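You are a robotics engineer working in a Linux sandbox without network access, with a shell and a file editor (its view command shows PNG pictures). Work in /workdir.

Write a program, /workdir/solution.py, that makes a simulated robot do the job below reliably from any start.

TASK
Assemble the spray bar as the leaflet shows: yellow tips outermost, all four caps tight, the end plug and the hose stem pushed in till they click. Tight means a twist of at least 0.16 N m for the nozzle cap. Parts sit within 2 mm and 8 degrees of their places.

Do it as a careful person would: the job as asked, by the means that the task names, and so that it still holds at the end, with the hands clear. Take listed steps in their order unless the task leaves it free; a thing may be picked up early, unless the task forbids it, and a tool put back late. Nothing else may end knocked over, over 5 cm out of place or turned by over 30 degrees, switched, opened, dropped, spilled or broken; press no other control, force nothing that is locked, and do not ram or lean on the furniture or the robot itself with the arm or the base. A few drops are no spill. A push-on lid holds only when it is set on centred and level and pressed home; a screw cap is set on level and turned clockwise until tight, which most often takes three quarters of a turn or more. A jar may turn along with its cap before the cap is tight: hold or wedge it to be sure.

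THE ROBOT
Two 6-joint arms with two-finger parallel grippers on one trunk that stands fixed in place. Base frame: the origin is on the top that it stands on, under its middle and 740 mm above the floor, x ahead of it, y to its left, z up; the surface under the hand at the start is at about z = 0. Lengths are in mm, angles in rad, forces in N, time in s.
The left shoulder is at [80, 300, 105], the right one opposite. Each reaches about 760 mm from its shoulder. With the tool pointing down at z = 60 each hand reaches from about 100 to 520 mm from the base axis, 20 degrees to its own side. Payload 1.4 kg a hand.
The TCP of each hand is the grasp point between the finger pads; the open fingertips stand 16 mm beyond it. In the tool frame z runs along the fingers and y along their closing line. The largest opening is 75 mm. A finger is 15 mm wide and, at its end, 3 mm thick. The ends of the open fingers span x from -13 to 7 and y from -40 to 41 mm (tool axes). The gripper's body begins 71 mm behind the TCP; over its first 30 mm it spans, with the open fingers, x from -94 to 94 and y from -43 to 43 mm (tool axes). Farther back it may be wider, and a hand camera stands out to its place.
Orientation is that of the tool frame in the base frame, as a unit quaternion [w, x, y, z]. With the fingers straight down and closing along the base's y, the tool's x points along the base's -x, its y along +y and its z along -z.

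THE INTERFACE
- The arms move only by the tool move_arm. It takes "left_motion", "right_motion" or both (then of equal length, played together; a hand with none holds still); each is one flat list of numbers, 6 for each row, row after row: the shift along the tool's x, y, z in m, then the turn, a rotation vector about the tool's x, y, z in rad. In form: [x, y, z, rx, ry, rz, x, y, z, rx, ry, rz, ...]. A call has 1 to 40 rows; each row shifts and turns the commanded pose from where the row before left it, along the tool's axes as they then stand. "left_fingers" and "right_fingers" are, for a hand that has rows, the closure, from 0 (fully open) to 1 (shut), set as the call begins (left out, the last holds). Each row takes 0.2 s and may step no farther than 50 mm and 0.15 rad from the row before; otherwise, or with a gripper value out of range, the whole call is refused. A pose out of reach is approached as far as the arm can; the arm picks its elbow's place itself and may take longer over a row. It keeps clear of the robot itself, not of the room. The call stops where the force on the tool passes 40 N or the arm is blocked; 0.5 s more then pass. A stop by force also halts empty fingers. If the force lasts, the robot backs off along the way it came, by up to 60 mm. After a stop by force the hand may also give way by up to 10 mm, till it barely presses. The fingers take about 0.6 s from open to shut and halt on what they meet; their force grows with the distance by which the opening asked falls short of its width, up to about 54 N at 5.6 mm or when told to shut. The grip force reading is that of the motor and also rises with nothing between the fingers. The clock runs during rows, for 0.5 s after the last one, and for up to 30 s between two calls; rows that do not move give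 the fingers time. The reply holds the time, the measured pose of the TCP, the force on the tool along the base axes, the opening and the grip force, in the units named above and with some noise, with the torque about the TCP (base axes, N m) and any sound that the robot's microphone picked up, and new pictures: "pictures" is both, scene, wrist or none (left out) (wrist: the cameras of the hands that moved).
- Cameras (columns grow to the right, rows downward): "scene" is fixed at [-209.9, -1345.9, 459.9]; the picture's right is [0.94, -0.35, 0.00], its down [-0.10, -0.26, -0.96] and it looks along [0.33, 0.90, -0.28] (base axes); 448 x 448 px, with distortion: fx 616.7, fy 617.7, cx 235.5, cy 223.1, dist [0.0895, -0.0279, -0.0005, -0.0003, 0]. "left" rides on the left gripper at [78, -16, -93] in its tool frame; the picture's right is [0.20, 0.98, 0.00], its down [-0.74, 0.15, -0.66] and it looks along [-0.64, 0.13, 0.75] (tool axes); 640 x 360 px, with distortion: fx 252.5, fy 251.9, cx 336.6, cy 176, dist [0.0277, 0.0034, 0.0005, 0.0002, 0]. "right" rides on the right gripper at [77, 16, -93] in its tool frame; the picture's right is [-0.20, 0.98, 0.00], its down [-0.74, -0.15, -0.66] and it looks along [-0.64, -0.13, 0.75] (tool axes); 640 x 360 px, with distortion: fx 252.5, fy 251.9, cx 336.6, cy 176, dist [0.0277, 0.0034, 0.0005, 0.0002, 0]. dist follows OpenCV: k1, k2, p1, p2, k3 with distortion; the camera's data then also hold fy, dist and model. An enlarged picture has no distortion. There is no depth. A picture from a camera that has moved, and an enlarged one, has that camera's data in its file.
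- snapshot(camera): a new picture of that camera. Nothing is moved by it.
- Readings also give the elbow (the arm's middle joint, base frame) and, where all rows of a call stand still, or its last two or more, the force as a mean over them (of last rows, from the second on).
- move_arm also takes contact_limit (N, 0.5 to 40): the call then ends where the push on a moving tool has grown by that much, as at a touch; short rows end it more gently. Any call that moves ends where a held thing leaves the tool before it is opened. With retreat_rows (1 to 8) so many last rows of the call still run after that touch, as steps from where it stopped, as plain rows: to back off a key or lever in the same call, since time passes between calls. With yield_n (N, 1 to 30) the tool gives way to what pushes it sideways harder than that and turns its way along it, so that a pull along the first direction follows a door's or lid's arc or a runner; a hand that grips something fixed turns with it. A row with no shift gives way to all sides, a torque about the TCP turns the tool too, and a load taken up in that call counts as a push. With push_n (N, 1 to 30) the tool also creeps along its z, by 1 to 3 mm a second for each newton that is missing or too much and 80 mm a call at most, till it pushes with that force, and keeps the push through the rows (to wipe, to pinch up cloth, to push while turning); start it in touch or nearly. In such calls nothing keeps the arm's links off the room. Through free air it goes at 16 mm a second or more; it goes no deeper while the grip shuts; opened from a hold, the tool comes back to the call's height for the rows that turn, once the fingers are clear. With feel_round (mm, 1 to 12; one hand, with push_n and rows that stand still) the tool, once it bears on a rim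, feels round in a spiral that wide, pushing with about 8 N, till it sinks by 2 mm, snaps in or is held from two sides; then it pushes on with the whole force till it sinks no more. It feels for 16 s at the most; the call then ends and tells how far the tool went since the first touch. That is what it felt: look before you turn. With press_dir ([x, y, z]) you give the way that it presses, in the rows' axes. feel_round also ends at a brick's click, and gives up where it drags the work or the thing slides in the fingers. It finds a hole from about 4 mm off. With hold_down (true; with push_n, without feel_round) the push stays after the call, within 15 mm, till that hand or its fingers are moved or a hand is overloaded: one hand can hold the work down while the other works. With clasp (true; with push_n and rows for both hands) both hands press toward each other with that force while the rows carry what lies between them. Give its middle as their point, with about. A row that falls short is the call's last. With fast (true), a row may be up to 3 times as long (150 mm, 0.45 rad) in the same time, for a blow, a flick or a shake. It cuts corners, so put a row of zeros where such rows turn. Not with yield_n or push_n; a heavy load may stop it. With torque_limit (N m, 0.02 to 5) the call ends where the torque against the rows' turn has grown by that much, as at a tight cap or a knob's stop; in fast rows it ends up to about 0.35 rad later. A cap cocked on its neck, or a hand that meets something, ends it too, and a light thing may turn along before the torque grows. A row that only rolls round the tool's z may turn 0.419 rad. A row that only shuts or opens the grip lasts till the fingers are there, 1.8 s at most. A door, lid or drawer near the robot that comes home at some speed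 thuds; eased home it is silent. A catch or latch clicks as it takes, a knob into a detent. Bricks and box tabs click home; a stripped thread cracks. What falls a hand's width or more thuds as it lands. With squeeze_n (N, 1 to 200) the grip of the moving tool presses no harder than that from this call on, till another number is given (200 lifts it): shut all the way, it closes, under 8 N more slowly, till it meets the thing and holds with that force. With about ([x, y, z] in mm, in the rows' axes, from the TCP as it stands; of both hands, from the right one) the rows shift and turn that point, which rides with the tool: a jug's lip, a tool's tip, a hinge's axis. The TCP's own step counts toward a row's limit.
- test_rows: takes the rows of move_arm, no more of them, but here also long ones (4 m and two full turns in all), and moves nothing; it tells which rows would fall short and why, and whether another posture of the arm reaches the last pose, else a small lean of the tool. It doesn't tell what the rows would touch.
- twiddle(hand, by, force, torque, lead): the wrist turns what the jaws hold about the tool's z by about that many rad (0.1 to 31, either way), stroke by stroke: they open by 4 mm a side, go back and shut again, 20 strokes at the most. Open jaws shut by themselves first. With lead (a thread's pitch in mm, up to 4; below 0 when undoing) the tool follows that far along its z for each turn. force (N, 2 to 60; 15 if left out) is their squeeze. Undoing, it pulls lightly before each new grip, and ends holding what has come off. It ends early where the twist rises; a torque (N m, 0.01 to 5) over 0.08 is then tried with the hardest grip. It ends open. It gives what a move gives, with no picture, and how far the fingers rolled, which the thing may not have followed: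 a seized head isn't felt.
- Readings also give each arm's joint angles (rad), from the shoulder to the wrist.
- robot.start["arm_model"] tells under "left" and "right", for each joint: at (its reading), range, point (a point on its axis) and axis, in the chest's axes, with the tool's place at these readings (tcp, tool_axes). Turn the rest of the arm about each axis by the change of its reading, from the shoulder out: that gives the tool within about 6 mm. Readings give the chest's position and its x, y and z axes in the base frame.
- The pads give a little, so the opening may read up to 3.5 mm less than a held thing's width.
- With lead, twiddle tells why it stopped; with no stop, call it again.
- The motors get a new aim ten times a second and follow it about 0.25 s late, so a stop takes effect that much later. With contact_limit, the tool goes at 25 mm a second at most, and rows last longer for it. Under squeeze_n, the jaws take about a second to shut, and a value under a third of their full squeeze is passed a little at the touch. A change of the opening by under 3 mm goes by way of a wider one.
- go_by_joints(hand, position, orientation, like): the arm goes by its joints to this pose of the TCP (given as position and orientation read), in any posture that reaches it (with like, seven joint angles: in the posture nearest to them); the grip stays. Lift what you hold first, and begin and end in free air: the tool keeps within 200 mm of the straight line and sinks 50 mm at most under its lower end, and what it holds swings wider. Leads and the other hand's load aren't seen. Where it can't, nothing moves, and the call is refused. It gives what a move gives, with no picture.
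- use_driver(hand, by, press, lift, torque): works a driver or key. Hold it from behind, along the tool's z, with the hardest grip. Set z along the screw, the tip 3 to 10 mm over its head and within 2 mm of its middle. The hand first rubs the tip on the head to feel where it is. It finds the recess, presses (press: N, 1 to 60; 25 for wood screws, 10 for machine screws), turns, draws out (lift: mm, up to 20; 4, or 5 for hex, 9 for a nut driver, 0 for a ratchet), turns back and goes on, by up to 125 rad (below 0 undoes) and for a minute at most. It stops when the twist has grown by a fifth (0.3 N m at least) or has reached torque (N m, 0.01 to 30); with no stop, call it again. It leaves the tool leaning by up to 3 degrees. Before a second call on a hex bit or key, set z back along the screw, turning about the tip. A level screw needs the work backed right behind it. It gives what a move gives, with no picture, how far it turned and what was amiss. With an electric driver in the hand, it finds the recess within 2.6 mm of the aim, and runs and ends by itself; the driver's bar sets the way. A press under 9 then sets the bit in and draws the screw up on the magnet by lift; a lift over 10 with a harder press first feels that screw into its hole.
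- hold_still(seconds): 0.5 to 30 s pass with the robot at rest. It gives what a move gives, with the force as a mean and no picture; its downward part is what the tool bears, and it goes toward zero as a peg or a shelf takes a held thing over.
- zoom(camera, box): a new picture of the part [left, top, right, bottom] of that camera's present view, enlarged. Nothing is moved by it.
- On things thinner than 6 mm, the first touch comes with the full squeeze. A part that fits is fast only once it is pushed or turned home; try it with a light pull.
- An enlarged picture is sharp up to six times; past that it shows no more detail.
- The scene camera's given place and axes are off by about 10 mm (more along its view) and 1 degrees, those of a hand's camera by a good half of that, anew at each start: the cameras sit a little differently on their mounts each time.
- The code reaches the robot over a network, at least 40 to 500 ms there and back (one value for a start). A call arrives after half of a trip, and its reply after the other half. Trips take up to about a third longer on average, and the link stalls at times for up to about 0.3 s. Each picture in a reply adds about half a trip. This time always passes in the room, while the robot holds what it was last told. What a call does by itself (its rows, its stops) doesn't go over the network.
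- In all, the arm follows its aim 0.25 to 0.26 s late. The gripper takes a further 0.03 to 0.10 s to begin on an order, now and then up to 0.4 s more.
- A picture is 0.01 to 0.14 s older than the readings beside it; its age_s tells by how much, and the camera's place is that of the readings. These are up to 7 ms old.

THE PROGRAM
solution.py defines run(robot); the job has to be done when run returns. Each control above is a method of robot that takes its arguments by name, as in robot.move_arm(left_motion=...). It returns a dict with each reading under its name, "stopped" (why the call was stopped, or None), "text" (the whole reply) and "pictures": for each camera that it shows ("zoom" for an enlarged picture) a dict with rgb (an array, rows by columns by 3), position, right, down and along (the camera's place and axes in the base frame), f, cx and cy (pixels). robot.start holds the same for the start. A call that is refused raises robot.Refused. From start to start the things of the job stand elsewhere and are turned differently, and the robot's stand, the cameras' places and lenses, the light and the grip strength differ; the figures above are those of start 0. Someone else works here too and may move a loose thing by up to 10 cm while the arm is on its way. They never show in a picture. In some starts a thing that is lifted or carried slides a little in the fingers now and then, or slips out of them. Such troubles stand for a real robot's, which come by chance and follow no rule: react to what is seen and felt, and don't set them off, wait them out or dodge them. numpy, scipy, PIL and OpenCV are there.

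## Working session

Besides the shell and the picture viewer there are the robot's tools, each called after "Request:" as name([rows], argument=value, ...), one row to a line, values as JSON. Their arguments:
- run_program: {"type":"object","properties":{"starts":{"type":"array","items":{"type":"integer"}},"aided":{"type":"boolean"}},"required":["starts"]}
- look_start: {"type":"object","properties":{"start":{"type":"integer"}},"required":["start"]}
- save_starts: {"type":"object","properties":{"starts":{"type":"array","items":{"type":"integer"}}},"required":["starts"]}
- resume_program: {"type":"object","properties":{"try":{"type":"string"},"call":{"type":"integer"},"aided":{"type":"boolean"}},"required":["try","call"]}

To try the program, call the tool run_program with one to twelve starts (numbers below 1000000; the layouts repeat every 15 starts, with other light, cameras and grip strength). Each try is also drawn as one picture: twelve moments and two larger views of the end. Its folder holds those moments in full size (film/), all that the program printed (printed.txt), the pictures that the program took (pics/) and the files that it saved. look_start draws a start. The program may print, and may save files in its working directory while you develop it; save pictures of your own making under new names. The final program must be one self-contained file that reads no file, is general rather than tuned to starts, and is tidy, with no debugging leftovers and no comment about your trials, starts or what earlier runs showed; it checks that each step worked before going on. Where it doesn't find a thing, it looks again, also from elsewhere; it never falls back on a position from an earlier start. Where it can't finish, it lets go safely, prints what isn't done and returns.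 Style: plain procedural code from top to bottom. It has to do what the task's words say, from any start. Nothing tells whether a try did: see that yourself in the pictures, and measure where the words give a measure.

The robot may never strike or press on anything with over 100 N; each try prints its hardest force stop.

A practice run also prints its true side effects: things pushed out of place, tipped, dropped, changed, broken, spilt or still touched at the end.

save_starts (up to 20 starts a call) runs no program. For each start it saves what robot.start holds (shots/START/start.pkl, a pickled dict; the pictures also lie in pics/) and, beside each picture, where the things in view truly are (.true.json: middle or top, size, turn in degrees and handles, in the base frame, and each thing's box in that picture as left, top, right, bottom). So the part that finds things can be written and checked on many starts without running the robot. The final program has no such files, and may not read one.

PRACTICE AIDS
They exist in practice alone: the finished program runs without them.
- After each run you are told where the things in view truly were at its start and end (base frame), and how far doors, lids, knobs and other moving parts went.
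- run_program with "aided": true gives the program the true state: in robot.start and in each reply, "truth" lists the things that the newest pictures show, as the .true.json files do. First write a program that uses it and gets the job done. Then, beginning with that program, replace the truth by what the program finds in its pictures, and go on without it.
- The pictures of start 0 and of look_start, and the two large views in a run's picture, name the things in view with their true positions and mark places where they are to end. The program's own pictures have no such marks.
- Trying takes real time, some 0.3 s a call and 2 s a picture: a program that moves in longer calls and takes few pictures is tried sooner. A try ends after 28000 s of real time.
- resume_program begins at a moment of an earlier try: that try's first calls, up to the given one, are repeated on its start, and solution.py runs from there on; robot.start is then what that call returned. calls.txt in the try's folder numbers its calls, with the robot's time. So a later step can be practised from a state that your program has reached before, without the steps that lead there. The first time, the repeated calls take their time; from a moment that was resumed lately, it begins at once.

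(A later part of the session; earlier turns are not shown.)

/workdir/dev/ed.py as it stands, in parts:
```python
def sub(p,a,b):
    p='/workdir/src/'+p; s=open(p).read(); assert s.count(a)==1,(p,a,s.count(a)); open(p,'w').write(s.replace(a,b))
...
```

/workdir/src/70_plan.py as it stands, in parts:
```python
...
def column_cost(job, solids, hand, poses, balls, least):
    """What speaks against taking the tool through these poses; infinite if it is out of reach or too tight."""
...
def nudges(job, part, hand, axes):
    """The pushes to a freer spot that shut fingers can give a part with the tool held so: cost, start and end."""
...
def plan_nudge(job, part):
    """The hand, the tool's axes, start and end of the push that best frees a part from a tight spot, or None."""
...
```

```bash
cd /workdir; ls; ls runs | tail -5; wc -l solution.py; diff /tmp/final_v2.py solution.py; awk 'length>120' solution.py | wc -l; grep -n "DEV" solution.py | head
```

```text
dev
pics
runs
shots
solution.py
src
start0
040_start134
040_start135
041_start129
042_start129
043_start129
2203 solution.py
1260a1261,1263
>     if part['kind'] == 'tip' and abs(lean) < 0.65:
>         # Fingertips that met the flange short of its middle would shoot the tip away.
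>         position, limit = position + 3 * axes[:, 2], limit + 0.8
0
```

```bash
cd /workdir; cat src/70_plan.py
```

```text
# ---------------------------------------------------------------- planning a grip
# A grip is the pose of the tool in the part's frame: a spin about the part's axis and a lean about the closing line.
# A goal is the pose that a part is to take, the way out of it, and how far along that way the part enters.
# least is the smallest gap to other things that a plan may leave.

# Where along the part the fingers hold it, its width there, and how far toward its leading end they may reach.
HOLD = {'filter': (26., 17.5, 23.), 'ring': (26., 17.5, -9.), 'tip': (15., 12., 11.), 'flange': (7.4, 17.5, -9.),
        'cap': (13., 30., 6.), 'plug': (24., 23., 16.), 'stem': (24., 23., 16.)}
FINGER_END = np.array([(5.4, 0, 16), (-6.3, 0, 16), (-13.8, 0, 6)])    # its corners, in the tool's frame
SPINS = np.arange(24) * np.pi / 12
USUAL_LEAN = 0.15
NEARLY_SHUT = 3.    # the opening with which the fingers push a part
BETWEEN_ARMS = np.array([200., 0., 0.])


def hold_of(part, lean):
    """Fingers that lean far hold a filter right across its ring, a tip by its flange; this only serves to move it."""
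    if part['kind'] == 'filter' and abs(lean) > 0.6:
        return 'ring'
    return 'flange' if part['kind'] == 'tip' and not -0.75 < lean < 1.6 else part['kind']


def tool_on(part, spin, lean, floor=1.5):
    """The pose of the tool that holds the part where it now is, the fingertips at least floor mm over the table."""
    along, width, limit = HOLD[hold_of(part, lean)]
    axes = tool_axes(spin, lean)
    position = along * UP - axes @ [0., 0., 11.]
    if part['kind'] == 'tip' and abs(lean) < 0.65:
        # Fingertips that met the flange short of its middle would shoot the tip away.
        position, limit = position + 3 * axes[:, 2], limit + 0.8
    position += UP * max(0., limit - (FINGER_END @ axes.T + position)[:, 2].min())
    position, axes = part['position'] + part['axes'] @ position, part['axes'] @ axes
    corners = np.vstack([FINGER_END + [0, side * (width / 2 + 6), 0] for side in (-1, 1)])
    return position + UP * max(0., ground_under(part) + floor - (corners @ axes.T + position)[:, 2].min()), axes


def in_hand_for(part, spin, lean):
    return relative(tool_on(part, spin, lean), (part['position'], part['axes'] @ rot_z(spin)))


def wing_angle(part, spin):
    """How far a grip is turned from the one that has a cap's wings midway between the fingers."""
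    return abs(wrap(spin, np.pi)) if part['kind'] == 'cap' and part['known'] else 0.


def opening_for(part, spin, lean):
    return max(HOLD[hold_of(part, lean)][1], 42 * np.sin(wing_angle(part, spin) + 0.1)) + 12.


def grip_cost(part, spin, lean):
    """What speaks against a grip in itself: a cap's wings in the way, or a hold with the very fingertips."""
    position, axes = in_hand_for(part, spin, lean)
    depth = 16 - (position + HOLD[hold_of(part, lean)][0] * axes[:, 2])[2]
    wings = np.interp(wing_angle(part, spin), (0, 0.55, 0.8, 1.3, HALF), (0, 0.55, 6, 6, 4))
    return wings + 0.6 * max(0., 4 - depth) ** 2 * (not is_upright(part))


def clears_body(job, hand, path):
    """Whether the robot's body and its other arm leave this arm room along these joint angles."""
    rows = rows_along(hand, path[:-1:len(path) // 35 + 1] + path[-1:])
    return 'would meet' not in job['robot'].test_rows(**{hand + '_motion': rows.ravel().tolist()})['text']


def is_allowed(job, hand, position, axes):
    """Whether the hand may take a pose; close to the robot's body only the robot can tell."""
    if position[0] > 125 and norm((position - arm_foot(hand))[:2]) > 190:
        return True
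    park(job, OTHER[hand])
    q = joints_for(job, hand, position, axes)
    if clears_body(job, hand, way_to(job, hand, q, 0.)):
        return True
    job['refused'][hand].append(q)
    return False


def column_cost(job, solids, hand, poses, balls, least):
    """What speaks against taking the tool through these poses; infinite if it is out of reach or too tight."""
    if (balls[:, :3] @ poses[0][1][2] + poses[0][0][2] - 1.36 * balls[:, 3]).min() < -3:
        return np.inf
    path, gap, above_table = [], np.inf, [column[1:] for column in solids]
    for position, axes in poses:
        path.append(joints_for(job, hand, position, axes, 0.035))
        if path[-1] is None:
            return np.inf
    if any(np.abs(path[0] - q).max() < 0.08 for q in job['refused'][hand]):
        return np.inf
    for q in path:
        gap = min(gap, arm_clearance(job, above_table, hand, q, balls))
        if gap < least:
            return np.inf
    room_left = min(np.minimum(q - JOINT_LOW, JOINT_HIGH - q).min() for q in path)
    bend = min(q[2] for q in path) - STRAIGHT
    return 4 * np.exp(-gap / 3) + np.exp(-gap / 12) + np.exp(-room_left / 0.06) + 8 * np.exp(-bend / 0.2)


def misses_near(job, point):
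    return [axes for place, axes in job['misses'] if norm((place - point)[:2]) < 25]


def sight_cost(job, solids, hand, pose, point):
    """What speaks against looking at a point from this pose: things in the way, and failures from there before."""
    camera = pose[0] + pose[1] @ CAMERA_PLACE[hand]
    line = point + np.outer(np.arange(14, 110, 6), unit(camera - point))
    failures = sum(np.exp(-norm(turn_vector(axes.T @ pose[1])) / 0.5) for axes in misses_near(job, point))
    gap = distances(solids, line).min()
    return 2 * max(0., 1 - gap / 7) + 1.5 * max(0., -gap) + 3 * failures


def best_pick(job, solids, hand, part, lean, least):
    """The cost and spin of the best grip with that lean."""
    options = []
    for spin in SPINS:
        axes = part['axes'] @ tool_axes(spin, lean)
        if axes[2, 2] > -0.6 or abs(axes[2, 1]) > 0.52:
            continue
        position = tool_on(part, spin, lean)[0] - min(0., ground_under(part)) * UP
        column = [(position + rise * UP, axes) for rise in (0, 12, 25, 45)]
        cost = column_cost(job, solids, hand, column, hand_balls(hand, opening_for(part, spin, lean)), least)
        if cost < np.inf:
            cost += 3 * abs(axes[2, 1]) + grip_cost(part, spin, lean)
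            cost += sight_cost(job, solids, hand, (position + 15 * UP, axes), middle_of(part) + 4 * UP)
            options.append((cost, spin, column[0]))
    return next((option[:2] for option in sorted(options) if is_allowed(job, hand, *option[2])), (np.inf, 0.))


def setting_poses(goal, in_hand, spin):
    """The tool's poses from just short of the part's seat back to where it waits before going in."""
    return [holding_at(in_hand, goal['position'] + back * goal['out'], goal['axes'] @ rot_z(spin))
            for back in (2, goal['entry'] + 5, goal['entry'] + 18)]


def best_setting(job, solids, hand, kind, goal, in_hand, least):
    """The cost and spin of the best way to set a held part at its goal.

    It is hard to line up a part that the camera sees end-on, or whose goal shows only between narrow fingers."""
    balls, best = hand_balls(hand, HOLD[kind][1] + 8), (np.inf, 0.)
    for spin in SPINS:
        poses = setting_poses(goal, in_hand, spin)
        roll = abs(poses[0][1][2, 1])
        if poses[0][1][2, 2] > -0.25 or roll > 0.52 or 2 * roll > best[0]:
            continue
        cost = 2 * roll + column_cost(job, solids, hand, poses, balls, least)
        if cost < best[0]:
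            cost += sight_cost(job, solids, hand, poses[1], goal['position'] + (goal['entry'] + 4) * goal['out'])
            best = min(best, (cost, spin))
    end_on = np.exp(-(angle_between(CAMERA_PLACE[hand] - in_hand[0], in_hand[1][:, 2]) / 0.33) ** 2)
    narrow = HOLD[kind][1] < 20 and in_hand[1][0, 2] > 0.55
    return best[0] + (10 * end_on + 7 * narrow) * (goal['place'] is not None), best[1]


def leans_for(part):
    """The leans worth trying, each with its cost, the cheapest first."""
    if is_upright(part):
        return [(3 * abs(lean - USUAL_LEAN), lean) for lean in (USUAL_LEAN, 0.3, 0., 0.45, -0.2, 0.6)]
    tilt = angle_between(part['axes'][:, 2], UP)
    return sorted((2 * abs(lean - USUAL_LEAN), wrap(lean + side * tilt)) for side in (-1, 1)
                  for lean in (USUAL_LEAN, 0.35, 0.55, 0.7, 0.8, -0.1, -0.3, -0.45, -0.58))


def cheaper(plan, other):
    return other if other['cost'] < plan['cost'] else plan


def plan_move(job, part, goals, least):
    """The cheapest way for one hand to take the part to one of the goals."""
    solids, best = room(job, part), dict(cost=np.inf)
    for lean_cost, lean in leans_for(part):
        for hand in SIDE:
            if lean_cost + 1 >= best['cost'] or hold_of(part, lean) == 'flange':
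                continue
            cost, spin = best_pick(job, solids, hand, part, lean, least)
            in_hand = in_hand_for(part, spin, lean)
            for goal in goals:
                total = lean_cost + cost + norm(goal['position'] - part['position']) / 200
                if total + 0.5 < best['cost']:
                    total += best_setting(job, solids, hand, part['kind'], goal, in_hand, least)[0]
                    best = cheaper(best, dict(cost=total, hand=hand, spin=spin, lean=lean, goal=goal))
    return best


def table_goals(job, part, tilt, near):
    """Poses at this tilt on free parts of the table, those nearest to a point first."""
    spots = np.array([(x, y, 12.) for x in range(130, 460, 40) for y in range(-420, 421, 40)])
    gaps = distances([column[1:] for column in room(job, part)], spots).min(0)
    chosen = []
    for spot in sorted(spots[gaps > 42], key=lambda spot: norm(spot - near)):
        if all(norm(spot - other) > 60 for other in chosen):
            chosen.append(spot)
            for axes in attitudes_at(tilt, 12):
                yield dict(place=None, position=resting_at(part['kind'], spot, axes), axes=axes, out=UP, entry=10.)


def halfway(part, goal):
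    """A point between a part, its goal and where both arms reach best."""
    return (part['position'] + goal['position'] + BETWEEN_ARMS) / 3


def plan_relay(job, part, goals, least):
    """The cheapest way to lay the part where a second grip takes it to a goal, or else nearer to both arms."""
    solids, kind = room(job, part), part['kind']
    rests = min(RESTING_TILTS[kind], key=lambda tilt: abs(np.cos(tilt) - part['axes'][2, 2]))
    tilt = min(rests, 2.)
    model = dict(part, position=-lowest_point(kind, rot_y(tilt)) * UP, axes=rot_y(tilt), known=False)
    firsts, seconds = [], []
    for hand in SIDE:
        picks = [(best_pick(job, solids, hand, part, lean, least), cost, lean) for cost, lean in leans_for(part)]
        picks = sorted((cost + pick[0], hand, pick[1], lean) for pick, cost, lean in picks if pick[0] < np.inf)
        firsts += picks if rests > tilt else picks[:2]
        grips = []
        for cost, lean in leans_for(model):
            if hold_of(part, lean) != 'flange':
                in_hand = in_hand_for(dict(model, axes=np.eye(3)), 0., lean)
                cost += min(best_setting(job, solids, hand, kind, goal, in_hand, least)[0] for goal in goals)
                grips.append((cost, hand, lean))
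        seconds += [grip for grip in sorted(grips)[:4] if grip[0] < np.inf]
    best, found = dict(cost=np.inf), 0
    if not firsts:
        return best
    for goal in table_goals(job, part, tilt, halfway(part, goals[0])):
        there = dict(model, position=goal['position'], axes=goal['axes'])
        onward = min([cost + best_pick(job, solids, hand, there, lean, least)[0] for cost, hand, lean in seconds]
                     + [30 + norm(goal['position'] - BETWEEN_ARMS) / 30])
        for cost, hand, spin, lean in firsts:
            if cost + onward < best['cost']:
                cost += onward + best_setting(job, solids, hand, kind, goal, in_hand_for(part, spin, lean), least)[0]
                best = cheaper(best, dict(cost=cost, hand=hand, spin=spin, lean=lean, goal=goal))
        found += best['cost'] < 30
        if found > (60 if tilt else 5):
            break
    return best


def plan_for(job, part, goals):
    """The plan for a part: straight to a goal where that is easy, else by way of the table; None if there is none."""
    if part['kind'] == 'filter' and not is_upright(part):
        # Held from the side, it would skid off its socket: stand it up first.
        goals = list(itertools.islice(table_goals(job, part, 0., halfway(part, goals[0])), 6)) or goals
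    best = dict(cost=np.inf)
    for least in (2., 0., -2.):
        best = cheaper(best, plan_move(job, part, goals, least))
        if best['cost'] > 11 and part['known']:
            best = cheaper(best, plan_relay(job, part, goals, least))
        if best['cost'] < 11:
            break
    return best if best['cost'] < np.inf else None


def nudges(job, part, hand, axes):
    """The pushes to a freer spot that shut fingers can give a part with the tool held so: cost, start and end."""
    everything, others, body = room(job), room(job, part), body_of(part)
    above_table, middle, balls = [column[1:] for column in others], middle_of(part), hand_balls(hand, NEARLY_SHUT)
    tips = np.vstack([piece[:4] + share * (piece[4:] - piece[:4])
                      for piece in finger_shape(NEARLY_SHUT)[:2] for share in (0, 0.4)]) @ axes.T

    def gap_after(push):
        return min(40., distances(above_table, (middle + push + 15 * UP)[None]).min())

    for way in (rot_z(heading)[:, 0] for heading in SPINS[::2]):
        start = (middle - 16 * axes[:, 2]) * [1, 1, 0] + UP * (3 - tips[:, 2].min())
        start += way * ((body @ way).min() - ((start + tips) @ way).max() - 4)
        way_in = [(start - back * axes[:, 2], axes) for back in (0, 20, 45)]
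        cost = column_cost(job, everything, hand, way_in, balls, 1.)
        for length in range(8, 49, 8):
            if cost == np.inf or distances(above_table, body + length * way).min() < 2:
                break
            end, gain = start + (length + 4) * way, gap_after(length * way) - gap_after(0.)
            cost = max(cost, column_cost(job, others, hand, [(end, axes)], balls, 1.))
            if gain > 2 and cost < np.inf:
                yield cost - gain - min(length, 32.) / 3 + norm(middle + length * way - BETWEEN_ARMS) / 10, start, end


def plan_nudge(job, part):
    """The hand, the tool's axes, start and end of the push that best frees a part from a tight spot, or None."""
    tilts = [np.eye(3)] + [turn(angle * rot_z(heading)[:, 0]) for angle in (0.45, 0.85) for heading in SPINS[::3]]
    options = []
    for hand, spin, tilt in itertools.product(SIDE, SPINS[::2], tilts):
        axes = tilt @ tool_axes(spin, 0.)
        if joints_for(job, hand, middle_of(part), axes) is not None:
            options += [(cost, hand, axes, start, end) for cost, start, end in nudges(job, part, hand, axes)]
    options.sort(key=lambda option: option[0])
    return next(((hand, axes, start, end) for _, hand, axes, start, end in options
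                 if is_allowed(job, hand, start, axes)), None)


def viewpoint(job, part):
    """The hand and pose from which the part is best seen."""
    solids, options = room(job), []
    for hand, spin, lean, back in itertools.product(SIDE, SPINS, (USUAL_LEAN, 0.5, 0.85), (0., 50.)):
        axes = tool_axes(spin, lean)
        pose = middle_of(part) + axes @ [back, 0., -58. - back], axes
        cost = back / 25 + 2 * lean + column_cost(job, solids, hand, [pose], hand_balls(hand, 50.), 6.)
        if cost < np.inf:
            options.append((cost + sight_cost(job, solids, hand, pose, middle_of(part) + 4 * UP), hand, pose))
    options.sort(key=lambda option: option[0])
    return next(((hand, pose) for _, hand, pose in options if is_allowed(job, hand, *pose)), None)
```

```bash
cd /workdir; cat src/90_main.py; cat dev/build.sh; cat /tmp/t4.py
```

```text
# ---------------------------------------------------------------- the job
# The leaflet's steps in their order: the colour of the parts and the places that take them.

STEPS = (('green', (0, 1, 2, 3)), ('yellow', (0, 3)), ('red', (1, 2)), ('black', (0, 1, 2, 3)),
         ('orange', ('orange',)), ('blue', ('blue',)))


def open_places(job, colour, places):
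    filled = [part['place'] for part in job['parts'] if part['colour'] == colour]
    return [place for place in places if place not in filled]


def loose_parts(job, colour):
    return [part for part in job['parts'] if part['colour'] == colour and part['place'] is None]


def lose_track(job):
    """Empty the hands and take them away, so that the loose parts are searched for anew."""
    note('LOST', job['reply']['stopped'])  # DEV
    for hand in SIDE:
        if job['held'][hand]:
            let_go(job, hand)
        park(job, hand)
    job['lost'] = True


def look_closer(job, part):
    """Go and see how a part lies."""
    found = viewpoint(job, part)
    if found is None:
        job['misses'].append((middle_of(part), np.eye(3)))
        return lose_track(job)
    hand, pose = found
    if travel(job, hand, *pose, -UP, 50.) and not examine(job, hand, part):
        note_miss(job, hand, middle_of(part))
        lose_track(job)


def nudge(job, part):
    """Push a part out of a tight spot, after which it is sought anew; tell whether there was a way to push it."""
    plan, thought = plan_nudge(job, part), part['position']
    note('NUDGE', middle_of(part), plan and (plan[0], plan[1][:, 2], plan[2], plan[3] - plan[2]), truth_near(job, middle_of(part)))  # DEV
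    if plan is None:
        return False
    hand, axes, start, end = plan
    if not travel(job, hand, start - 45 * axes[:, 2], axes, axes[:, 2], NEARLY_SHUT, 45.):
        return False
    refit(job, hand, part)
    note('  shift', part['position'] - thought)  # DEV
    for stop in (start, end, start):
        if play(job, {hand: line_to(job, hand, stop + part['position'] - thought, axes, 3.)})['stopped']:
            break
        note('  at', hand_pose(job, hand)[0] - stop - part['position'] + thought, job['reply'][hand + '_force'])  # DEV
        show(view_past(job, hand, body_of(part), 30., middle_of(part), part), 'nudge', None)  # DEV
    shift_by(job, hand, -45 * axes[:, 2])
    lose_track(job)
    return True


def fetch(job, part, plan):
    """Pick the part up as planned, if it still lies as was thought; tell whether it is in the hand."""
    hand, thought = plan['hand'], dict(part)
    position, axes = tool_on(part, plan['spin'], plan['lean'])
    if not travel(job, hand, position + 40 * UP, axes, -UP, opening_for(part, plan['spin'], plan['lean']), 42.):
        return False
    if not examine(job, hand, part):
        note_miss(job, hand, middle_of(part))
        lose_track(job)
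        return False
    if part['kind'] == 'cap' and part['axes'][:, 0] @ thought['axes'][:, 0] < 0:
        part['axes'] = part['axes'] @ rot_z(np.pi)
    turned, shifted = norm(turn_vector(thought['axes'].T @ part['axes'])), norm(middle_of(part) - middle_of(thought))
    if turned > 0.2 or shifted > 9 or (part['kind'] == 'cap' and not thought['known']):
        return False
    if not take(job, part, plan):
        note_miss(job, hand, middle_of(part))
        return False
    return True


def set_aside(job, hand, goal):
    """Get rid of a part that didn't get to its goal."""
    if is_holding(job, hand):
        note_miss(job, hand, goal['position'])
        shift_by(job, hand, 15 * goal['out'])
        put_aside(job, hand)
    if job['held'][hand]:
        lose_track(job)


def deliver(job, hand, part, goal):
    """Take the held part to its goal and see that it is well in place there."""
    for _ in range(3):
        if not carry(job, hand, goal) or (goal['place'] is not None and not insert(job, hand, goal)):
            break
        if goal['place'] is None:
            return lay_down(job, hand, goal)
        axes = held_pose(job, hand)[1]
        part.update(position=goal['position'], axes=turn(np.cross(axes[:, 2], goal['out'])) @ axes, place=goal['place'])
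        if part['kind'] == 'cap':
            part['faulty'] = not screw_down(job, hand, part)
            return
        let_go(job, hand)
        seen = seen_at_seat(job, hand, part, goal)
        miss = part['position'] - goal['position']
        home = job['clicked'] if goal['place'] in PORT_PLACES else seen and miss[2] < 3.5 and norm(miss) < 7
        if home:
            return
        note('NOT SEATED')  # DEV
        part['place'] = None
        if not seen or not take_back(job, hand, part, goal):
            return lose_track(job)
    set_aside(job, hand, goal)


def urgency(job, part):
    """A part that has been examined comes first, then the outermost; one that has given trouble comes last."""
    aside = abs(part['position'][1] - job['bar'][0][1])
    return aside + 900 * part['known'] - 200 * len(misses_near(job, middle_of(part)))


def fill(job, colour, places):
    """Fit a part of that colour at each of the places; tell whether all are filled."""
    for _ in range(5 * len(places) + 15):
        free = open_places(job, colour, places)
        if not free:
            break
        if job['lost'] or not loose_parts(job, colour):
            search(job)
        loose = loose_parts(job, colour)
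        if not loose:
            break
        part = max(loose, key=lambda part: urgency(job, part))
        goals = [goal_for(job, part['kind'], place) for place in free]
        t = time.process_time()  # DEV
        plan = (part['known'] or is_upright(part)) and plan_for(job, part, goals)
        note('PLAN', colour, part['position'], part['axes'][:, 2], plan and (round(plan['cost'], 1), plan['hand'], round(plan['spin'], 2), round(plan['lean'], 2), plan['goal']['place'], plan['goal']['position']), round(time.process_time() - t, 1))  # DEV
        awkward = part['known'] and (not plan or plan['cost'] > 20)
        if awkward and misses_near(job, middle_of(part)) and nudge(job, part):
            continue
        if not plan:
            if part['known']:
                job['misses'].append((middle_of(part), np.eye(3)))
            look_closer(job, part)
        elif fetch(job, part, plan):
            deliver(job, plan['hand'], part, plan['goal'])
    return not open_places(job, colour, places) and not any(part.get('faulty') for part in job['parts'])


def new_job(robot):
    """All that is known as the work goes on.

    errors and prior are the arms' calibration and marks its landmarks; misses are places where a look or a grip
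    failed, refused are postures that the robot can't take, and lost tells that the parts must be sought anew."""
    start = robot.start
    return dict(robot=robot, reply=start, rounds=0, bar=None, parts=[], marks=[], misses=[], lens={},
                lost=False, clicked=False, held={hand: None for hand in SIDE}, refused={hand: [] for hand in SIDE},
                mount={hand: relative(read_pose(start, hand), given_pose(start['pictures'][hand])) for hand in SIDE},
                errors={hand: np.zeros(len(ERROR_SD)) for hand in SIDE},
                prior={hand: (np.zeros(len(ERROR_SD)), ERROR_SD.copy()) for hand in SIDE})


def assemble(job):
    if not map_station(job):
        print("The spray bar wasn't found.")
        return
    for colour, places in STEPS:
        if not fill(job, colour, places):
            break
    for hand in SIDE:
        park(job, hand)


def report(job):
    """Print what isn't done; the sockets are numbered from the hose stem's end."""
    undone = [f'no {colour} {KIND[colour]}' + ('' if place in PORT_PLACES else f' at socket {place + 1}')
              for colour, places in STEPS for place in open_places(job, colour, places)]
    undone += [f"the cap at socket {part['place'] + 1} isn't tight" for part in job['parts'] if part.get('faulty')]
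    print('Not done: ' + '; '.join(undone) if undone else 'The spray bar is assembled.')


def run(robot):
    job = new_job(robot)
    try:
        assemble(job)
    except robot.Refused as refusal:
        print('The robot refused a move:', refusal)
        for hand in SIDE:
            set_aside(job, hand, dict(position=hand_pose(job, hand)[0], out=UP))
    report(job)
#!/bin/bash
# usage: build.sh [experiment.py]
cd /workdir; python - "$1" <<'P'
import glob,re,sys
dev=sys.argv[1]
text='\n\n\n'.join(open(f).read().strip('\n') for f in sorted(glob.glob('src/*.py')))+'\n'
if dev: text+=open('dev/logger.py').read()+open(dev).read()
else: text=''.join(l for l in text.splitlines(True) if not l.rstrip().endswith('# DEV'))
compile(text,'s','exec'); open('solution.py','w').write(text); print(text.count('\n'),'lines')
P
exec(open('/workdir/dev/simmoved.py').read().split("if __name__=='__main__':\n  for")[0])
job=pickle.load(open('/workdir/runs/035_start114/job.pkl','rb')); job['misses']=[]; job['refused']={h:[] for h in SIDE}
part=job['parts'][5]; a=rot_z(0.3)@rot_y(1.82); part.update(position=resting_at('tip',np.array([338.,-217.5,0]),a),axes=a)
stem=job['parts'][-1]
import re
print([l[:120] for l in open('/workdir/runs/036_start114/notes.txt') if 'PLAN blue' in l])
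for known in (False,True):
    if known:
        l=[l for l in open('/workdir/runs/036_start114/notes.txt') if 'PLAN blue' in l][1]; p,z=[np.array(x.split(),float) for x in re.findall(r'\[(.*?)\]',l)[:2]]
        stem.update(position=p,axes=pointing(z*[1,1,0]),known=True)
    plan=plan_nudge(job,part); print(known,pickable(job,part,-2.),plan and (plan[0],plan[1][:,2],plan[3]-plan[2]))
    if plan:
        d=plan[3]-plan[2]; q=dict(part); part['position']=part['position']+d*(1-4/norm(d)); print([pickable(job,part,l) for l in (2,0,-2)]); part.update(q)
above=[c[1:] for c in room(job,part)]; body=body_of(part); m=middle_of(part); g0=distances(above,(m+15*UP)[None]).min(); print('gap now',g0,'body',distances(above,body).min())
for h in SPINS[::2]:
    way=rot_z(h)[:,0]; print(round(np.degrees(h)),[(l,round(distances(above,body+l*way).min()),round(distances(above,(m+l*way+15*UP)[None]).min()-g0)) for l in range(8,49,8)])
cc=column_cost
for least in (0.,-1.,-2.,-3.):
    column_cost=lambda j,s,h,p,b,l,least=least: cc(j,s,h,p,b,least)
    plan=plan_nudge(job,part); print(least,plan and (plan[0],plan[1][:,2],plan[1][:,0],plan[3]-plan[2]))
```

```bash
cd /workdir; python - <<'P'
exec(open('dev/ed.py').read())
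import inspect
print(open('dev/ed.py').read())
P
grep -n "plan_nudge\|nudges(" -r src dev | cut -c1-160
```

```text
def sub(p,a,b):
    p='/workdir/src/'+p; s=open(p).read(); assert s.count(a)==1,(p,a,s.count(a)); open(p,'w').write(s.replace(a,b))
def between(p,a,b,new):
    p='/workdir/src/'+p; s=open(p).read(); i=s.index(a); j=s.index(b,i) if b else len(s); open(p,'w').write(s[:i]+new+s[j:])

src/70_plan.py:250:def nudges(job, part, hand, axes):
src/70_plan.py:274:def plan_nudge(job, part):
src/70_plan.py:281:            options += [(cost, hand, axes, start, end) for cost, start, end in nudges(job, part, hand, axes)]
src/90_main.py:43:    plan, thought = plan_nudge(job, part), part['position']
dev/simnudge.py:6:        t=time.time(); plan=plan_nudge(job,part); t=round(time.time()-t,1)
dev/stage.py:26:                opts += [(norm((middle_of(part) + (e - s) * (1 - 4 / norm(e - s)) - target)[:2]) + 0.05 * c, hand, axes, s, e) for c, s, e in an
dev/stage.py:48:def any_nudges(job, part, hand, axes):
```

```bash
cd /workdir; cp -r src /tmp/src_v3a; python - <<'P'
exec(open('dev/ed.py').read())
sub('70_plan.py','def nudges(job, part, hand, axes):','def nudges(job, part, hand, axes, least):')
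sub('70_plan.py','column_cost(job, everything, hand, way_in, balls, 1.)','column_cost(job, everything, hand, way_in, balls, least)')
sub('70_plan.py','[(end, axes)], balls, 1.))','[(end, axes)], balls, least))')
sub('70_plan.py','def plan_nudge(job, part):','def plan_nudge(job, part, least):')
sub('70_plan.py','in nudges(job, part, hand, axes)]','in nudges(job, part, hand, axes, least)]')
sub('90_main.py',"plan, thought = plan_nudge(job, part), part['position']","plan, thought = plan_nudge(job, part, 1.) or plan_nudge(job, part, -2.), part['position']")
P
sed -i 's/plan_nudge(job,part)/(plan_nudge(job,part,1.) or plan_nudge(job,part,-2.))/' dev/simnudge.py
dev/build.sh; cp solution.py /tmp/final_v3.py; awk 'length>120' solution.py | wc -l; cat dev/full.py; cat dev/grips.py; cat dev/setin.py; dev/build.sh dev/full.py
```

```text
2203 lines
0

import glob,re,sys,numpy as np
np.set_printoptions(precision=1,suppress=True)
R=[]
for f in sorted(sum((glob.glob('runs/'+g+'/notes.txt') for g in sys.argv[1:]),[])):
    pl=None; at=None
    for l in open(f):
        m=re.search(r"PLAN (\w+) \[.*?\] \[(.*?)\] \((\S+), '(\w+)', (\S+), (\S+),",l)
        if m: pl=(m[1],float(m[2].split()[-1]),float(m[6])); at=None
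        m=re.search(r'at grip \[(.*?)\]',l)
        if m: at=np.array(m[1].split(),float)
        m=re.search(r'gripped (\S+) (\S+)',l)
        if m and at is not None and pl: R.append((f.split('/')[1],*pl,at,float(m[1]))); at=None
for cols in (('yellow','red'),('green',),('black',),('orange','blue')):
    S=[r for r in R if r[1] in cols and (r[2]>0.9 or 'blue' in cols)]
    if not S: continue
    z=np.array([r[4][2] for r in S]); h=np.array([np.hypot(*r[4][:2]) for r in S])
    print(cols,len(S),'too low by',np.percentile(z,[1,10,50,90,99,100]),'aside',np.percentile(h,[50,90,99,100]),'leans',dict(zip(*np.unique([r[3] for r in S],return_counts=True))) if 'blue' not in cols else '')
for r in R:
    if r[1] in('yellow','red') and r[2]>0.9 and (abs(r[3])>0.4 or not 8<r[5]<13 or r[4][2]>2): print(r)
import glob,re,sys,collections
rows=[]
for f in sorted(sum((glob.glob('runs/'+g+'/notes.txt') for g in sys.argv[1:]),[])):
    L=open(f).read().splitlines(); kind=None; seq=[]
    for i,l in enumerate(L):
        m=re.search(r'PLAN (\w+).*\((\S+), .(\w+)., (\S+), (\S+),',l)
        if 'PLAN' in l:
            kind=l.split('PLAN')[1].split()[0]; pl=l
        if 'set in' in l:
            seq.append(l.split('set in')[1].strip())
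        elif seq:
            rows.append((f.split('/')[1],kind,seq,pl)); seq=[]
c=collections.Counter()
for f,k,s,pl in rows:
    last=float(s[-1].split()[0]); c[k,len(s),last>3]+=1
    if last>3: print(f,k,s,pl[-110:])
print(sorted(c.items()))
2275 lines
```

Request:
run_program(starts=[129,144,159,174], aided=true)

```text
start 129: the program ran to its end; ended at 1054 s after 528 calls; force stops 0; side effects: none; picture: runs/044_start129/film.png
truly, at the start (base frame, mm): tip filter middle [296.0, 340.0, 15.0], turned 38.0 degrees; spray tip middle [311.0, -222.0, 11.0], turned -155.0 degrees; tip filter middle [278.0, 49.0, 15.0], turned -75.0 degrees; spray tip middle [291.0, 114.0, 11.0], turned 89.0 degrees; tip filter middle [117.0, -112.0, 15.0], turned 105.0 degrees; spray tip middle [129.0, -377.0, 11.0], turned 17.0 degrees; tip filter middle [417.0, 165.0, 15.0], turned 38.0 degrees; spray tip middle [379.0, -335.0, 11.0], turned -128.0 degrees; nozzle cap middle [216.0, 242.0, 11.0], turned 22.0 degrees; nozzle cap middle [395.0, 112.0, 11.0], turned 81.0 degrees; nozzle cap middle [158.0, -452.0, 11.0], turned 18.0 degrees; nozzle cap middle [115.0, -39.0, 11.0], turned -108.0 degrees; end plug middle [303.0, 192.0, 10.0], turned -124.0 degrees; hose stem middle [360.0, -251.0, 10.0], turned 119.0 degrees; spray bar leaflet middle [595.0, 48.0, 133.0], turned -87.0 degrees
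truly, at the end (base frame, mm): spray tip middle [340.0, 57.0, 89.0], turned -114.0 degrees; tip filter middle [340.0, -99.0, 69.0], turned 150.0 degrees; spray tip middle [340.0, -21.0, 89.0], turned -20.0 degrees; tip filter middle [340.0, -177.0, 69.0], turned 16.0 degrees; spray tip middle [339.0, -99.0, 89.0], turned 32.0 degrees; spray tip middle [340.0, -177.0, 89.0], turned -38.0 degrees; nozzle cap middle [340.0, 57.0, 79.0], turned -127.0 degrees; nozzle cap middle [340.0, -21.0, 79.0], turned -58.0 degrees; nozzle cap middle [340.0, -177.0, 79.0], turned -148.0 degrees; nozzle cap middle [340.0, -99.0, 79.0], turned -138.0 degrees; end plug middle [340.0, 110.0, 40.0], turned 18.0 degrees; hose stem middle [340.0, -239.0, 40.0], turned 0.0 degrees; clear strainer dome middle [230.0, -760.0, 29.0], turned -90.0 degrees; blue ring nut middle [320.0, -740.0, 9.0], turned -90.0 degrees; clogged screen middle [410.0, -740.0, 25.0], turned -90.0 degrees
The spray bar is assembled.

start 144: the program ran to its end; ended at 1021 s after 526 calls; force stops 0; side effects: none; picture: runs/044_start144/film.png
truly, at the start (base frame, mm): tip filter middle [296.0, 340.0, 15.0], turned 38.0 degrees; spray tip middle [311.0, -222.0, 11.0], turned -155.0 degrees; tip filter middle [278.0, 49.0, 15.0], turned -75.0 degrees; spray tip middle [291.0, 114.0, 11.0], turned 89.0 degrees; tip filter middle [117.0, -112.0, 15.0], turned 105.0 degrees; tip filter middle [417.0, 165.0, 15.0], turned 38.0 degrees; spray tip middle [379.0, -335.0, 11.0], turned -128.0 degrees; nozzle cap middle [216.0, 242.0, 11.0], turned 22.0 degrees; nozzle cap middle [395.0, 112.0, 11.0], turned 81.0 degrees; nozzle cap middle [115.0, -39.0, 11.0], turned -108.0 degrees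; end plug middle [303.0, 192.0, 10.0], turned -124.0 degrees; hose stem middle [360.0, -251.0, 10.0], turned 119.0 degrees; spray bar leaflet middle [595.0, 48.0, 133.0], turned -87.0 degrees
truly, at the end (base frame, mm): spray tip middle [340.0, 57.0, 89.0], turned -109.0 degrees; tip filter middle [340.0, -99.0, 69.0], turned 149.0 degrees; spray tip middle [340.0, -21.0, 89.0], turned 105.0 degrees; tip filter middle [340.0, -177.0, 69.0], turned 0.0 degrees; spray tip middle [340.0, -99.0, 89.0], turned -88.0 degrees; spray tip middle [340.0, -177.0, 89.0], turned -23.0 degrees; nozzle cap middle [340.0, 57.0, 79.0], turned -75.0 degrees; nozzle cap middle [340.0, -21.0, 79.0], turned 137.0 degrees; nozzle cap middle [340.0, -177.0, 79.0], turned -154.0 degrees; nozzle cap middle [340.0, -99.0, 79.0], turned -164.0 degrees; end plug middle [340.0, 110.0, 40.0], turned 180.0 degrees; hose stem middle [340.0, -239.0, 40.0], turned 0.0 degrees; clear strainer dome middle [230.0, -760.0, 29.0], turned -90.0 degrees; blue ring nut middle [320.0, -740.0, 9.0], turned -90.0 degrees; clogged screen middle [410.0, -740.0, 25.0], turned -90.0 degrees
The spray bar is assembled.

start 159: the program ran to its end; ended at 1018 s after 518 calls; force stops 0; side effects: none; picture: runs/044_start159/film.png
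truly, at the start (base frame, mm): tip filter middle [296.0, 340.0, 15.0], turned 38.0 degrees; spray tip middle [311.0, -222.0, 11.0], turned -155.0 degrees; tip filter middle [278.0, 49.0, 15.0], turned -75.0 degrees; spray tip middle [291.0, 114.0, 11.0], turned 89.0 degrees; tip filter middle [117.0, -112.0, 15.0], turned 105.0 degrees; spray tip middle [129.0, -377.0, 11.0], turned 17.0 degrees; tip filter middle [417.0, 165.0, 15.0], turned 38.0 degrees; spray tip middle [379.0, -335.0, 11.0], turned -128.0 degrees; nozzle cap middle [216.0, 242.0, 11.0], turned 22.0 degrees; nozzle cap middle [395.0, 112.0, 11.0], turned 81.0 degrees; nozzle cap middle [158.0, -452.0, 11.0], turned 18.0 degrees; nozzle cap middle [115.0, -39.0, 11.0], turned -108.0 degrees; end plug middle [303.0, 192.0, 10.0], turned -124.0 degrees; hose stem middle [360.0, -251.0, 10.0], turned 119.0 degrees; spray bar leaflet middle [595.0, 48.0, 133.0], turned -87.0 degrees
truly, at the end (base frame, mm): tip filter middle [340.0, 57.0, 69.0], turned -14.0 degrees; spray tip middle [340.0, 57.0, 89.0], turned -165.0 degrees; tip filter middle [340.0, -99.0, 69.0], turned 136.0 degrees; spray tip middle [340.0, -21.0, 89.0], turned 88.0 degrees; tip filter middle [340.0, -177.0, 69.0], turned 15.0 degrees; spray tip middle [340.0, -177.0, 89.0], turned -37.0 degrees; nozzle cap middle [340.0, 57.0, 79.0], turned -120.0 degrees; nozzle cap middle [340.0, -21.0, 79.0], turned 136.0 degrees; nozzle cap middle [340.0, -177.0, 79.0], turned -149.0 degrees; nozzle cap middle [340.0, -99.0, 79.0], turned -136.0 degrees; end plug middle [340.0, 110.0, 40.0], turned 180.0 degrees; hose stem middle [340.0, -239.0, 40.0], turned 0.0 degrees; clear strainer dome middle [230.0, -760.0, 29.0], turned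 -90.0 degrees; blue ring nut middle [320.0, -740.0, 9.0], turned -90.0 degrees; clogged screen middle [410.0, -740.0, 25.0], turned -90.0 degrees
The spray bar is assembled.

start 174: the program ran to its end; ended at 1035 s after 507 calls; force stops 0; side effects: none; picture: runs/044_start174/film.png
truly, at the start (base frame, mm): tip filter middle [296.0, 340.0, 15.0], turned 38.0 degrees; spray tip middle [311.0, -222.0, 11.0], turned -155.0 degrees; tip filter middle [278.0, 49.0, 15.0], turned -75.0 degrees; spray tip middle [291.0, 114.0, 11.0], turned 89.0 degrees; spray tip middle [129.0, -377.0, 11.0], turned 17.0 degrees; tip filter middle [417.0, 165.0, 15.0], turned 38.0 degrees; spray tip middle [379.0, -335.0, 11.0], turned -128.0 degrees; nozzle cap middle [216.0, 242.0, 11.0], turned 22.0 degrees; nozzle cap middle [395.0, 112.0, 11.0], turned 81.0 degrees; nozzle cap middle [158.0, -452.0, 11.0], turned 18.0 degrees; end plug middle [303.0, 192.0, 10.0], turned -124.0 degrees; hose stem middle [360.0, -251.0, 10.0], turned 119.0 degrees; spray bar leaflet middle [595.0, 48.0, 133.0], turned -87.0 degrees
truly, at the end (base frame, mm): tip filter middle [340.0, 57.0, 69.0], turned -5.0 degrees; spray tip middle [340.0, 57.0, 89.0], turned -122.0 degrees; tip filter middle [340.0, -99.0, 69.0], turned 147.0 degrees; spray tip middle [340.0, -21.0, 89.0], turned 104.0 degrees; tip filter middle [340.0, -177.0, 69.0], turned 16.0 degrees; nozzle cap middle [340.0, 57.0, 79.0], turned -89.0 degrees; nozzle cap middle [340.0, -21.0, 79.0], turned 140.0 degrees; nozzle cap middle [340.0, -99.0, 79.0], turned -134.0 degrees; end plug middle [340.0, 110.0, 40.0], turned 180.0 degrees; hose stem middle [340.0, -239.0, 40.0], turned 0.0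 degrees; clear strainer dome middle [230.0, -760.0, 29.0], turned -90.0 degrees; blue ring nut middle [320.0, -740.0, 9.0], turned -90.0 degrees; clogged screen middle [410.0, -740.0, 25.0], turned -90.0 degrees
The spray bar is assembled.
```

```bash
cd /workdir; cp /tmp/final_v3.py solution.py; python dev/grips.py '044_*'; python dev/setin.py '044_*'; N=20 python dev/d.py '044_*' | cut -c1-200 | head -70
```

```text
('yellow', 'red') 16 too low by [-1.8 -1.3 -0.3  0.9  1.   1. ] aside [0.9 1.5 1.7 1.8] leans {np.float64(-0.2): np.int64(4), np.float64(0.15): np.int64(4), np.float64(0.3): np.int64(4), np.float64(0.6): np.int64(4)}
('green',) 16 too low by [-1.3 -1.2 -0.2  0.8  1.   1. ] aside [0.9 1.4 1.5 1.6] leans {np.float64(0.15): np.int64(12), np.float64(0.3): np.int64(4)}
('black',) 16 too low by [-1.3 -0.7  0.9  1.5  2.2  2.3] aside [0.8 1.4 1.7 1.8] leans {np.float64(0.15): np.int64(12), np.float64(0.45): np.int64(3), np.float64(0.6): np.int64(1)}
('orange', 'blue') 8 too low by [-0.8 -0.6 -0.1  0.4  0.5  0.5] aside [1.1 1.5 1.7 1.7] leans 
('044_start129', 'yellow', 1.0, 0.6, array([ 0. , -0.9,  0.4]), 10.5)
('044_start144', 'yellow', 1.0, 0.6, array([-0.4, -0.1, -0.4]), 10.9)
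('044_start159', 'yellow', 1.0, 0.6, array([0.2, 0. , 0.8]), 10.7)
('044_start174', 'yellow', 1.0, 0.6, array([ 1.7, -0.5, -0.8]), 10.7)
044_start129 yellow ['5.6 [ 1.4  1.2 -4. ] [0.6, 0.0, 3.9]', '5.0 [ 1.   1.1 -4.6] [-0.1, -1.1, 7.4]'] 7 PLAN yellow [ 309.2 -223.3    0. ] [0. 0. 1.] (4.9, 'right', 0.26, 0.6, 3, array([339.9,  55. ,  78. ])) 0.2
044_start144 black ['4.2 [  1.   -0.5 -25.6] [0.6, -0.3, 3.9]', '4.0 [  1.1  -0.5 -25.7] [1.2, -2.2, 6.4]'] 33 PLAN black [393.4 107.   -3.3] [ 0. -0.  1.] (3.0, 'left', 3.14, 0.45, 2, array([340. , -23.6,  73.5])) 0.5
[(('black', 1, False), 11), (('black', 2, False), 5), (('black', 2, True), 1), (('green', 1, False), 16), (('red', 1, False), 5), (('red', 2, False), 2), (('red', 3, False), 1), (('yellow', 1, False), 8), (('yellow', 2, True), 1)]
===== 044_start129
127 PLAN yellow [309.2 -223.3 0.] [0. 0. 1.] (4.9,'right',0.26,0.6,3,[339.9,55. ,78.]) 0.2
130 examined ([310.9,-222.9,0.7],[0,0,1.],0.99) [('ay tip',[311,-222,11],0)]
142 set in 5.6 [1.4 1.2 -4.] [0.6,0.0,3.9]
143 set in 5.0 [1. 1.1 -4.6] [-0.1,-1.1,7.4]
177 PLAN red [291. 112.3 0.] [0. 0. 1.] (2.7,'left',5.5,0.3,2,[339.5,-23. ,78.]) 0.8
181 examined ([292.5,110.9,1.5],[0,0,1.],1.0) [('ay tip',[291,114,11],0)]
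195 set in 3.7 [0.2 -0.7 -7.9] [1.7,-2.3,2.9]
336 PLAN black [392.8 108.5 -1.3] [0. -0. 1.] (3.2,'left',3.14,0.6,2,[339.5,-23. ,73.5]) 0.5
339 examined ([395.2,107.9,-0.4],[0,-0,1.],0.96) [('le cap',[395,112,11],0)]
361 >> ['left hand out of reach,approached as far as the arm can: row 4 (row 4: joint 4 at its end (1 is at the shoulder); short by 5.0 mm']
===== 044_start144
177 PLAN red [291.3 112. 0.] [0. 0. 1.] (2.5,'left',5.5,0.3,2,[340. ,-23.6,78.]) 0.8
181 examined ([292.5,110.2,0.5],[0,0,1.],0.99) [('ay tip',[291,114,11],0)]
195 set in 3.8 [1.2 -0.2 -8.] [1.3,-3.7,2.5]
333 PLAN black [393.4 107. -3.3] [0. -0. 1.] (3.0,'left',3.14,0.45,2,[340. ,-23.6,73.5]) 0.5
336 examined ([395.4,106.2,-3.],[0,-0,1.],0.89) [('le cap',[395,112,11],0)]
354 set in 4.2 [1. -0.5 -25.6] [0.6,-0.3,3.9]
355 set in 4.0 [1.1 -0.5 -25.7] [1.2,-2.2,6.4]
368 >> ['left hand out of reach,approached as far as the arm can: row 4 (row 4: joint 4 at its end (1 is at the shoulder); short by 8.0 mm']
===== 044_start159
150 PLAN red [127.3 -377.2 0.] [0. 0. 1.] (6.7,'right',4.45,-0.2,1,[339.9,-101.3,78.]) 0.3
153 REFUSED [126.9 -378.8 68.7] [-1.3 -0.3 2.5 1.1 1.5 0.6]
154 PLAN red [127.3 -377.2 0.] [0. 0. 1.] (7.2,'right',4.71,-0.2,1,[339.9,-101.3,78.]) 0.3
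155 REFUSED [127.3 -378.8 68.7] [-1.2 -0.3 2.5 1.1 1.5 0.4]
156 PLAN red [127.3 -377.2 0.] [0. 0. 1.] (11.6,'right',0.26,-0.2,1,[339.9,-101.3,78.]) 0.7
174 PLAN red [291.6 112.1 0.] [0. 0. 1.] (2.6,'left',5.5,0.3,2,[340.3,-23.3,78.]) 0.9
178 examined ([293.1,111. ,0.3],[0,0,1.],1.0) [('ay tip',[291,114,11],0)]
194 set in 4.6 [-0.5 0.3 -7.9] [1.2,-3.2,4.0]
195 set in 3.8 [-0.8 0.5 -8.7] [1.2,-2.4,5.2]
324 PLAN black [393.9 108.1 -2.8] [0. -0. 1.] (3.2,'left',3.14,0.45,2,[340.3,-23.3,73.5]) 0.5
327 examined ([395.7,107.2,-2.5],[0,-0,1.],0.92) [('le cap',[395,112,11],0)]
349 >> ['left hand out of reach,approached as far as the arm can: row 7 (row 7: joint 4 at its end (1 is at the shoulder); short by 6.0 mm']
===== 044_start174
325 PLAN black [395.3 107.7 -2.3] [0. -0. 1.] (2.8,'left',3.14,0.45,2,[340.3,-23.5,73.5]) 0.5
328 examined ([395.4,107.5,-2.3],[0,-0,1.],0.91) [('le cap',[395,112,11],0)]
344 >> ['left hand out of reach,approached as far as the arm can: row 4 (row 4: joint 4 at its end (1 is at the shoulder); short by 6.0 mm']
```

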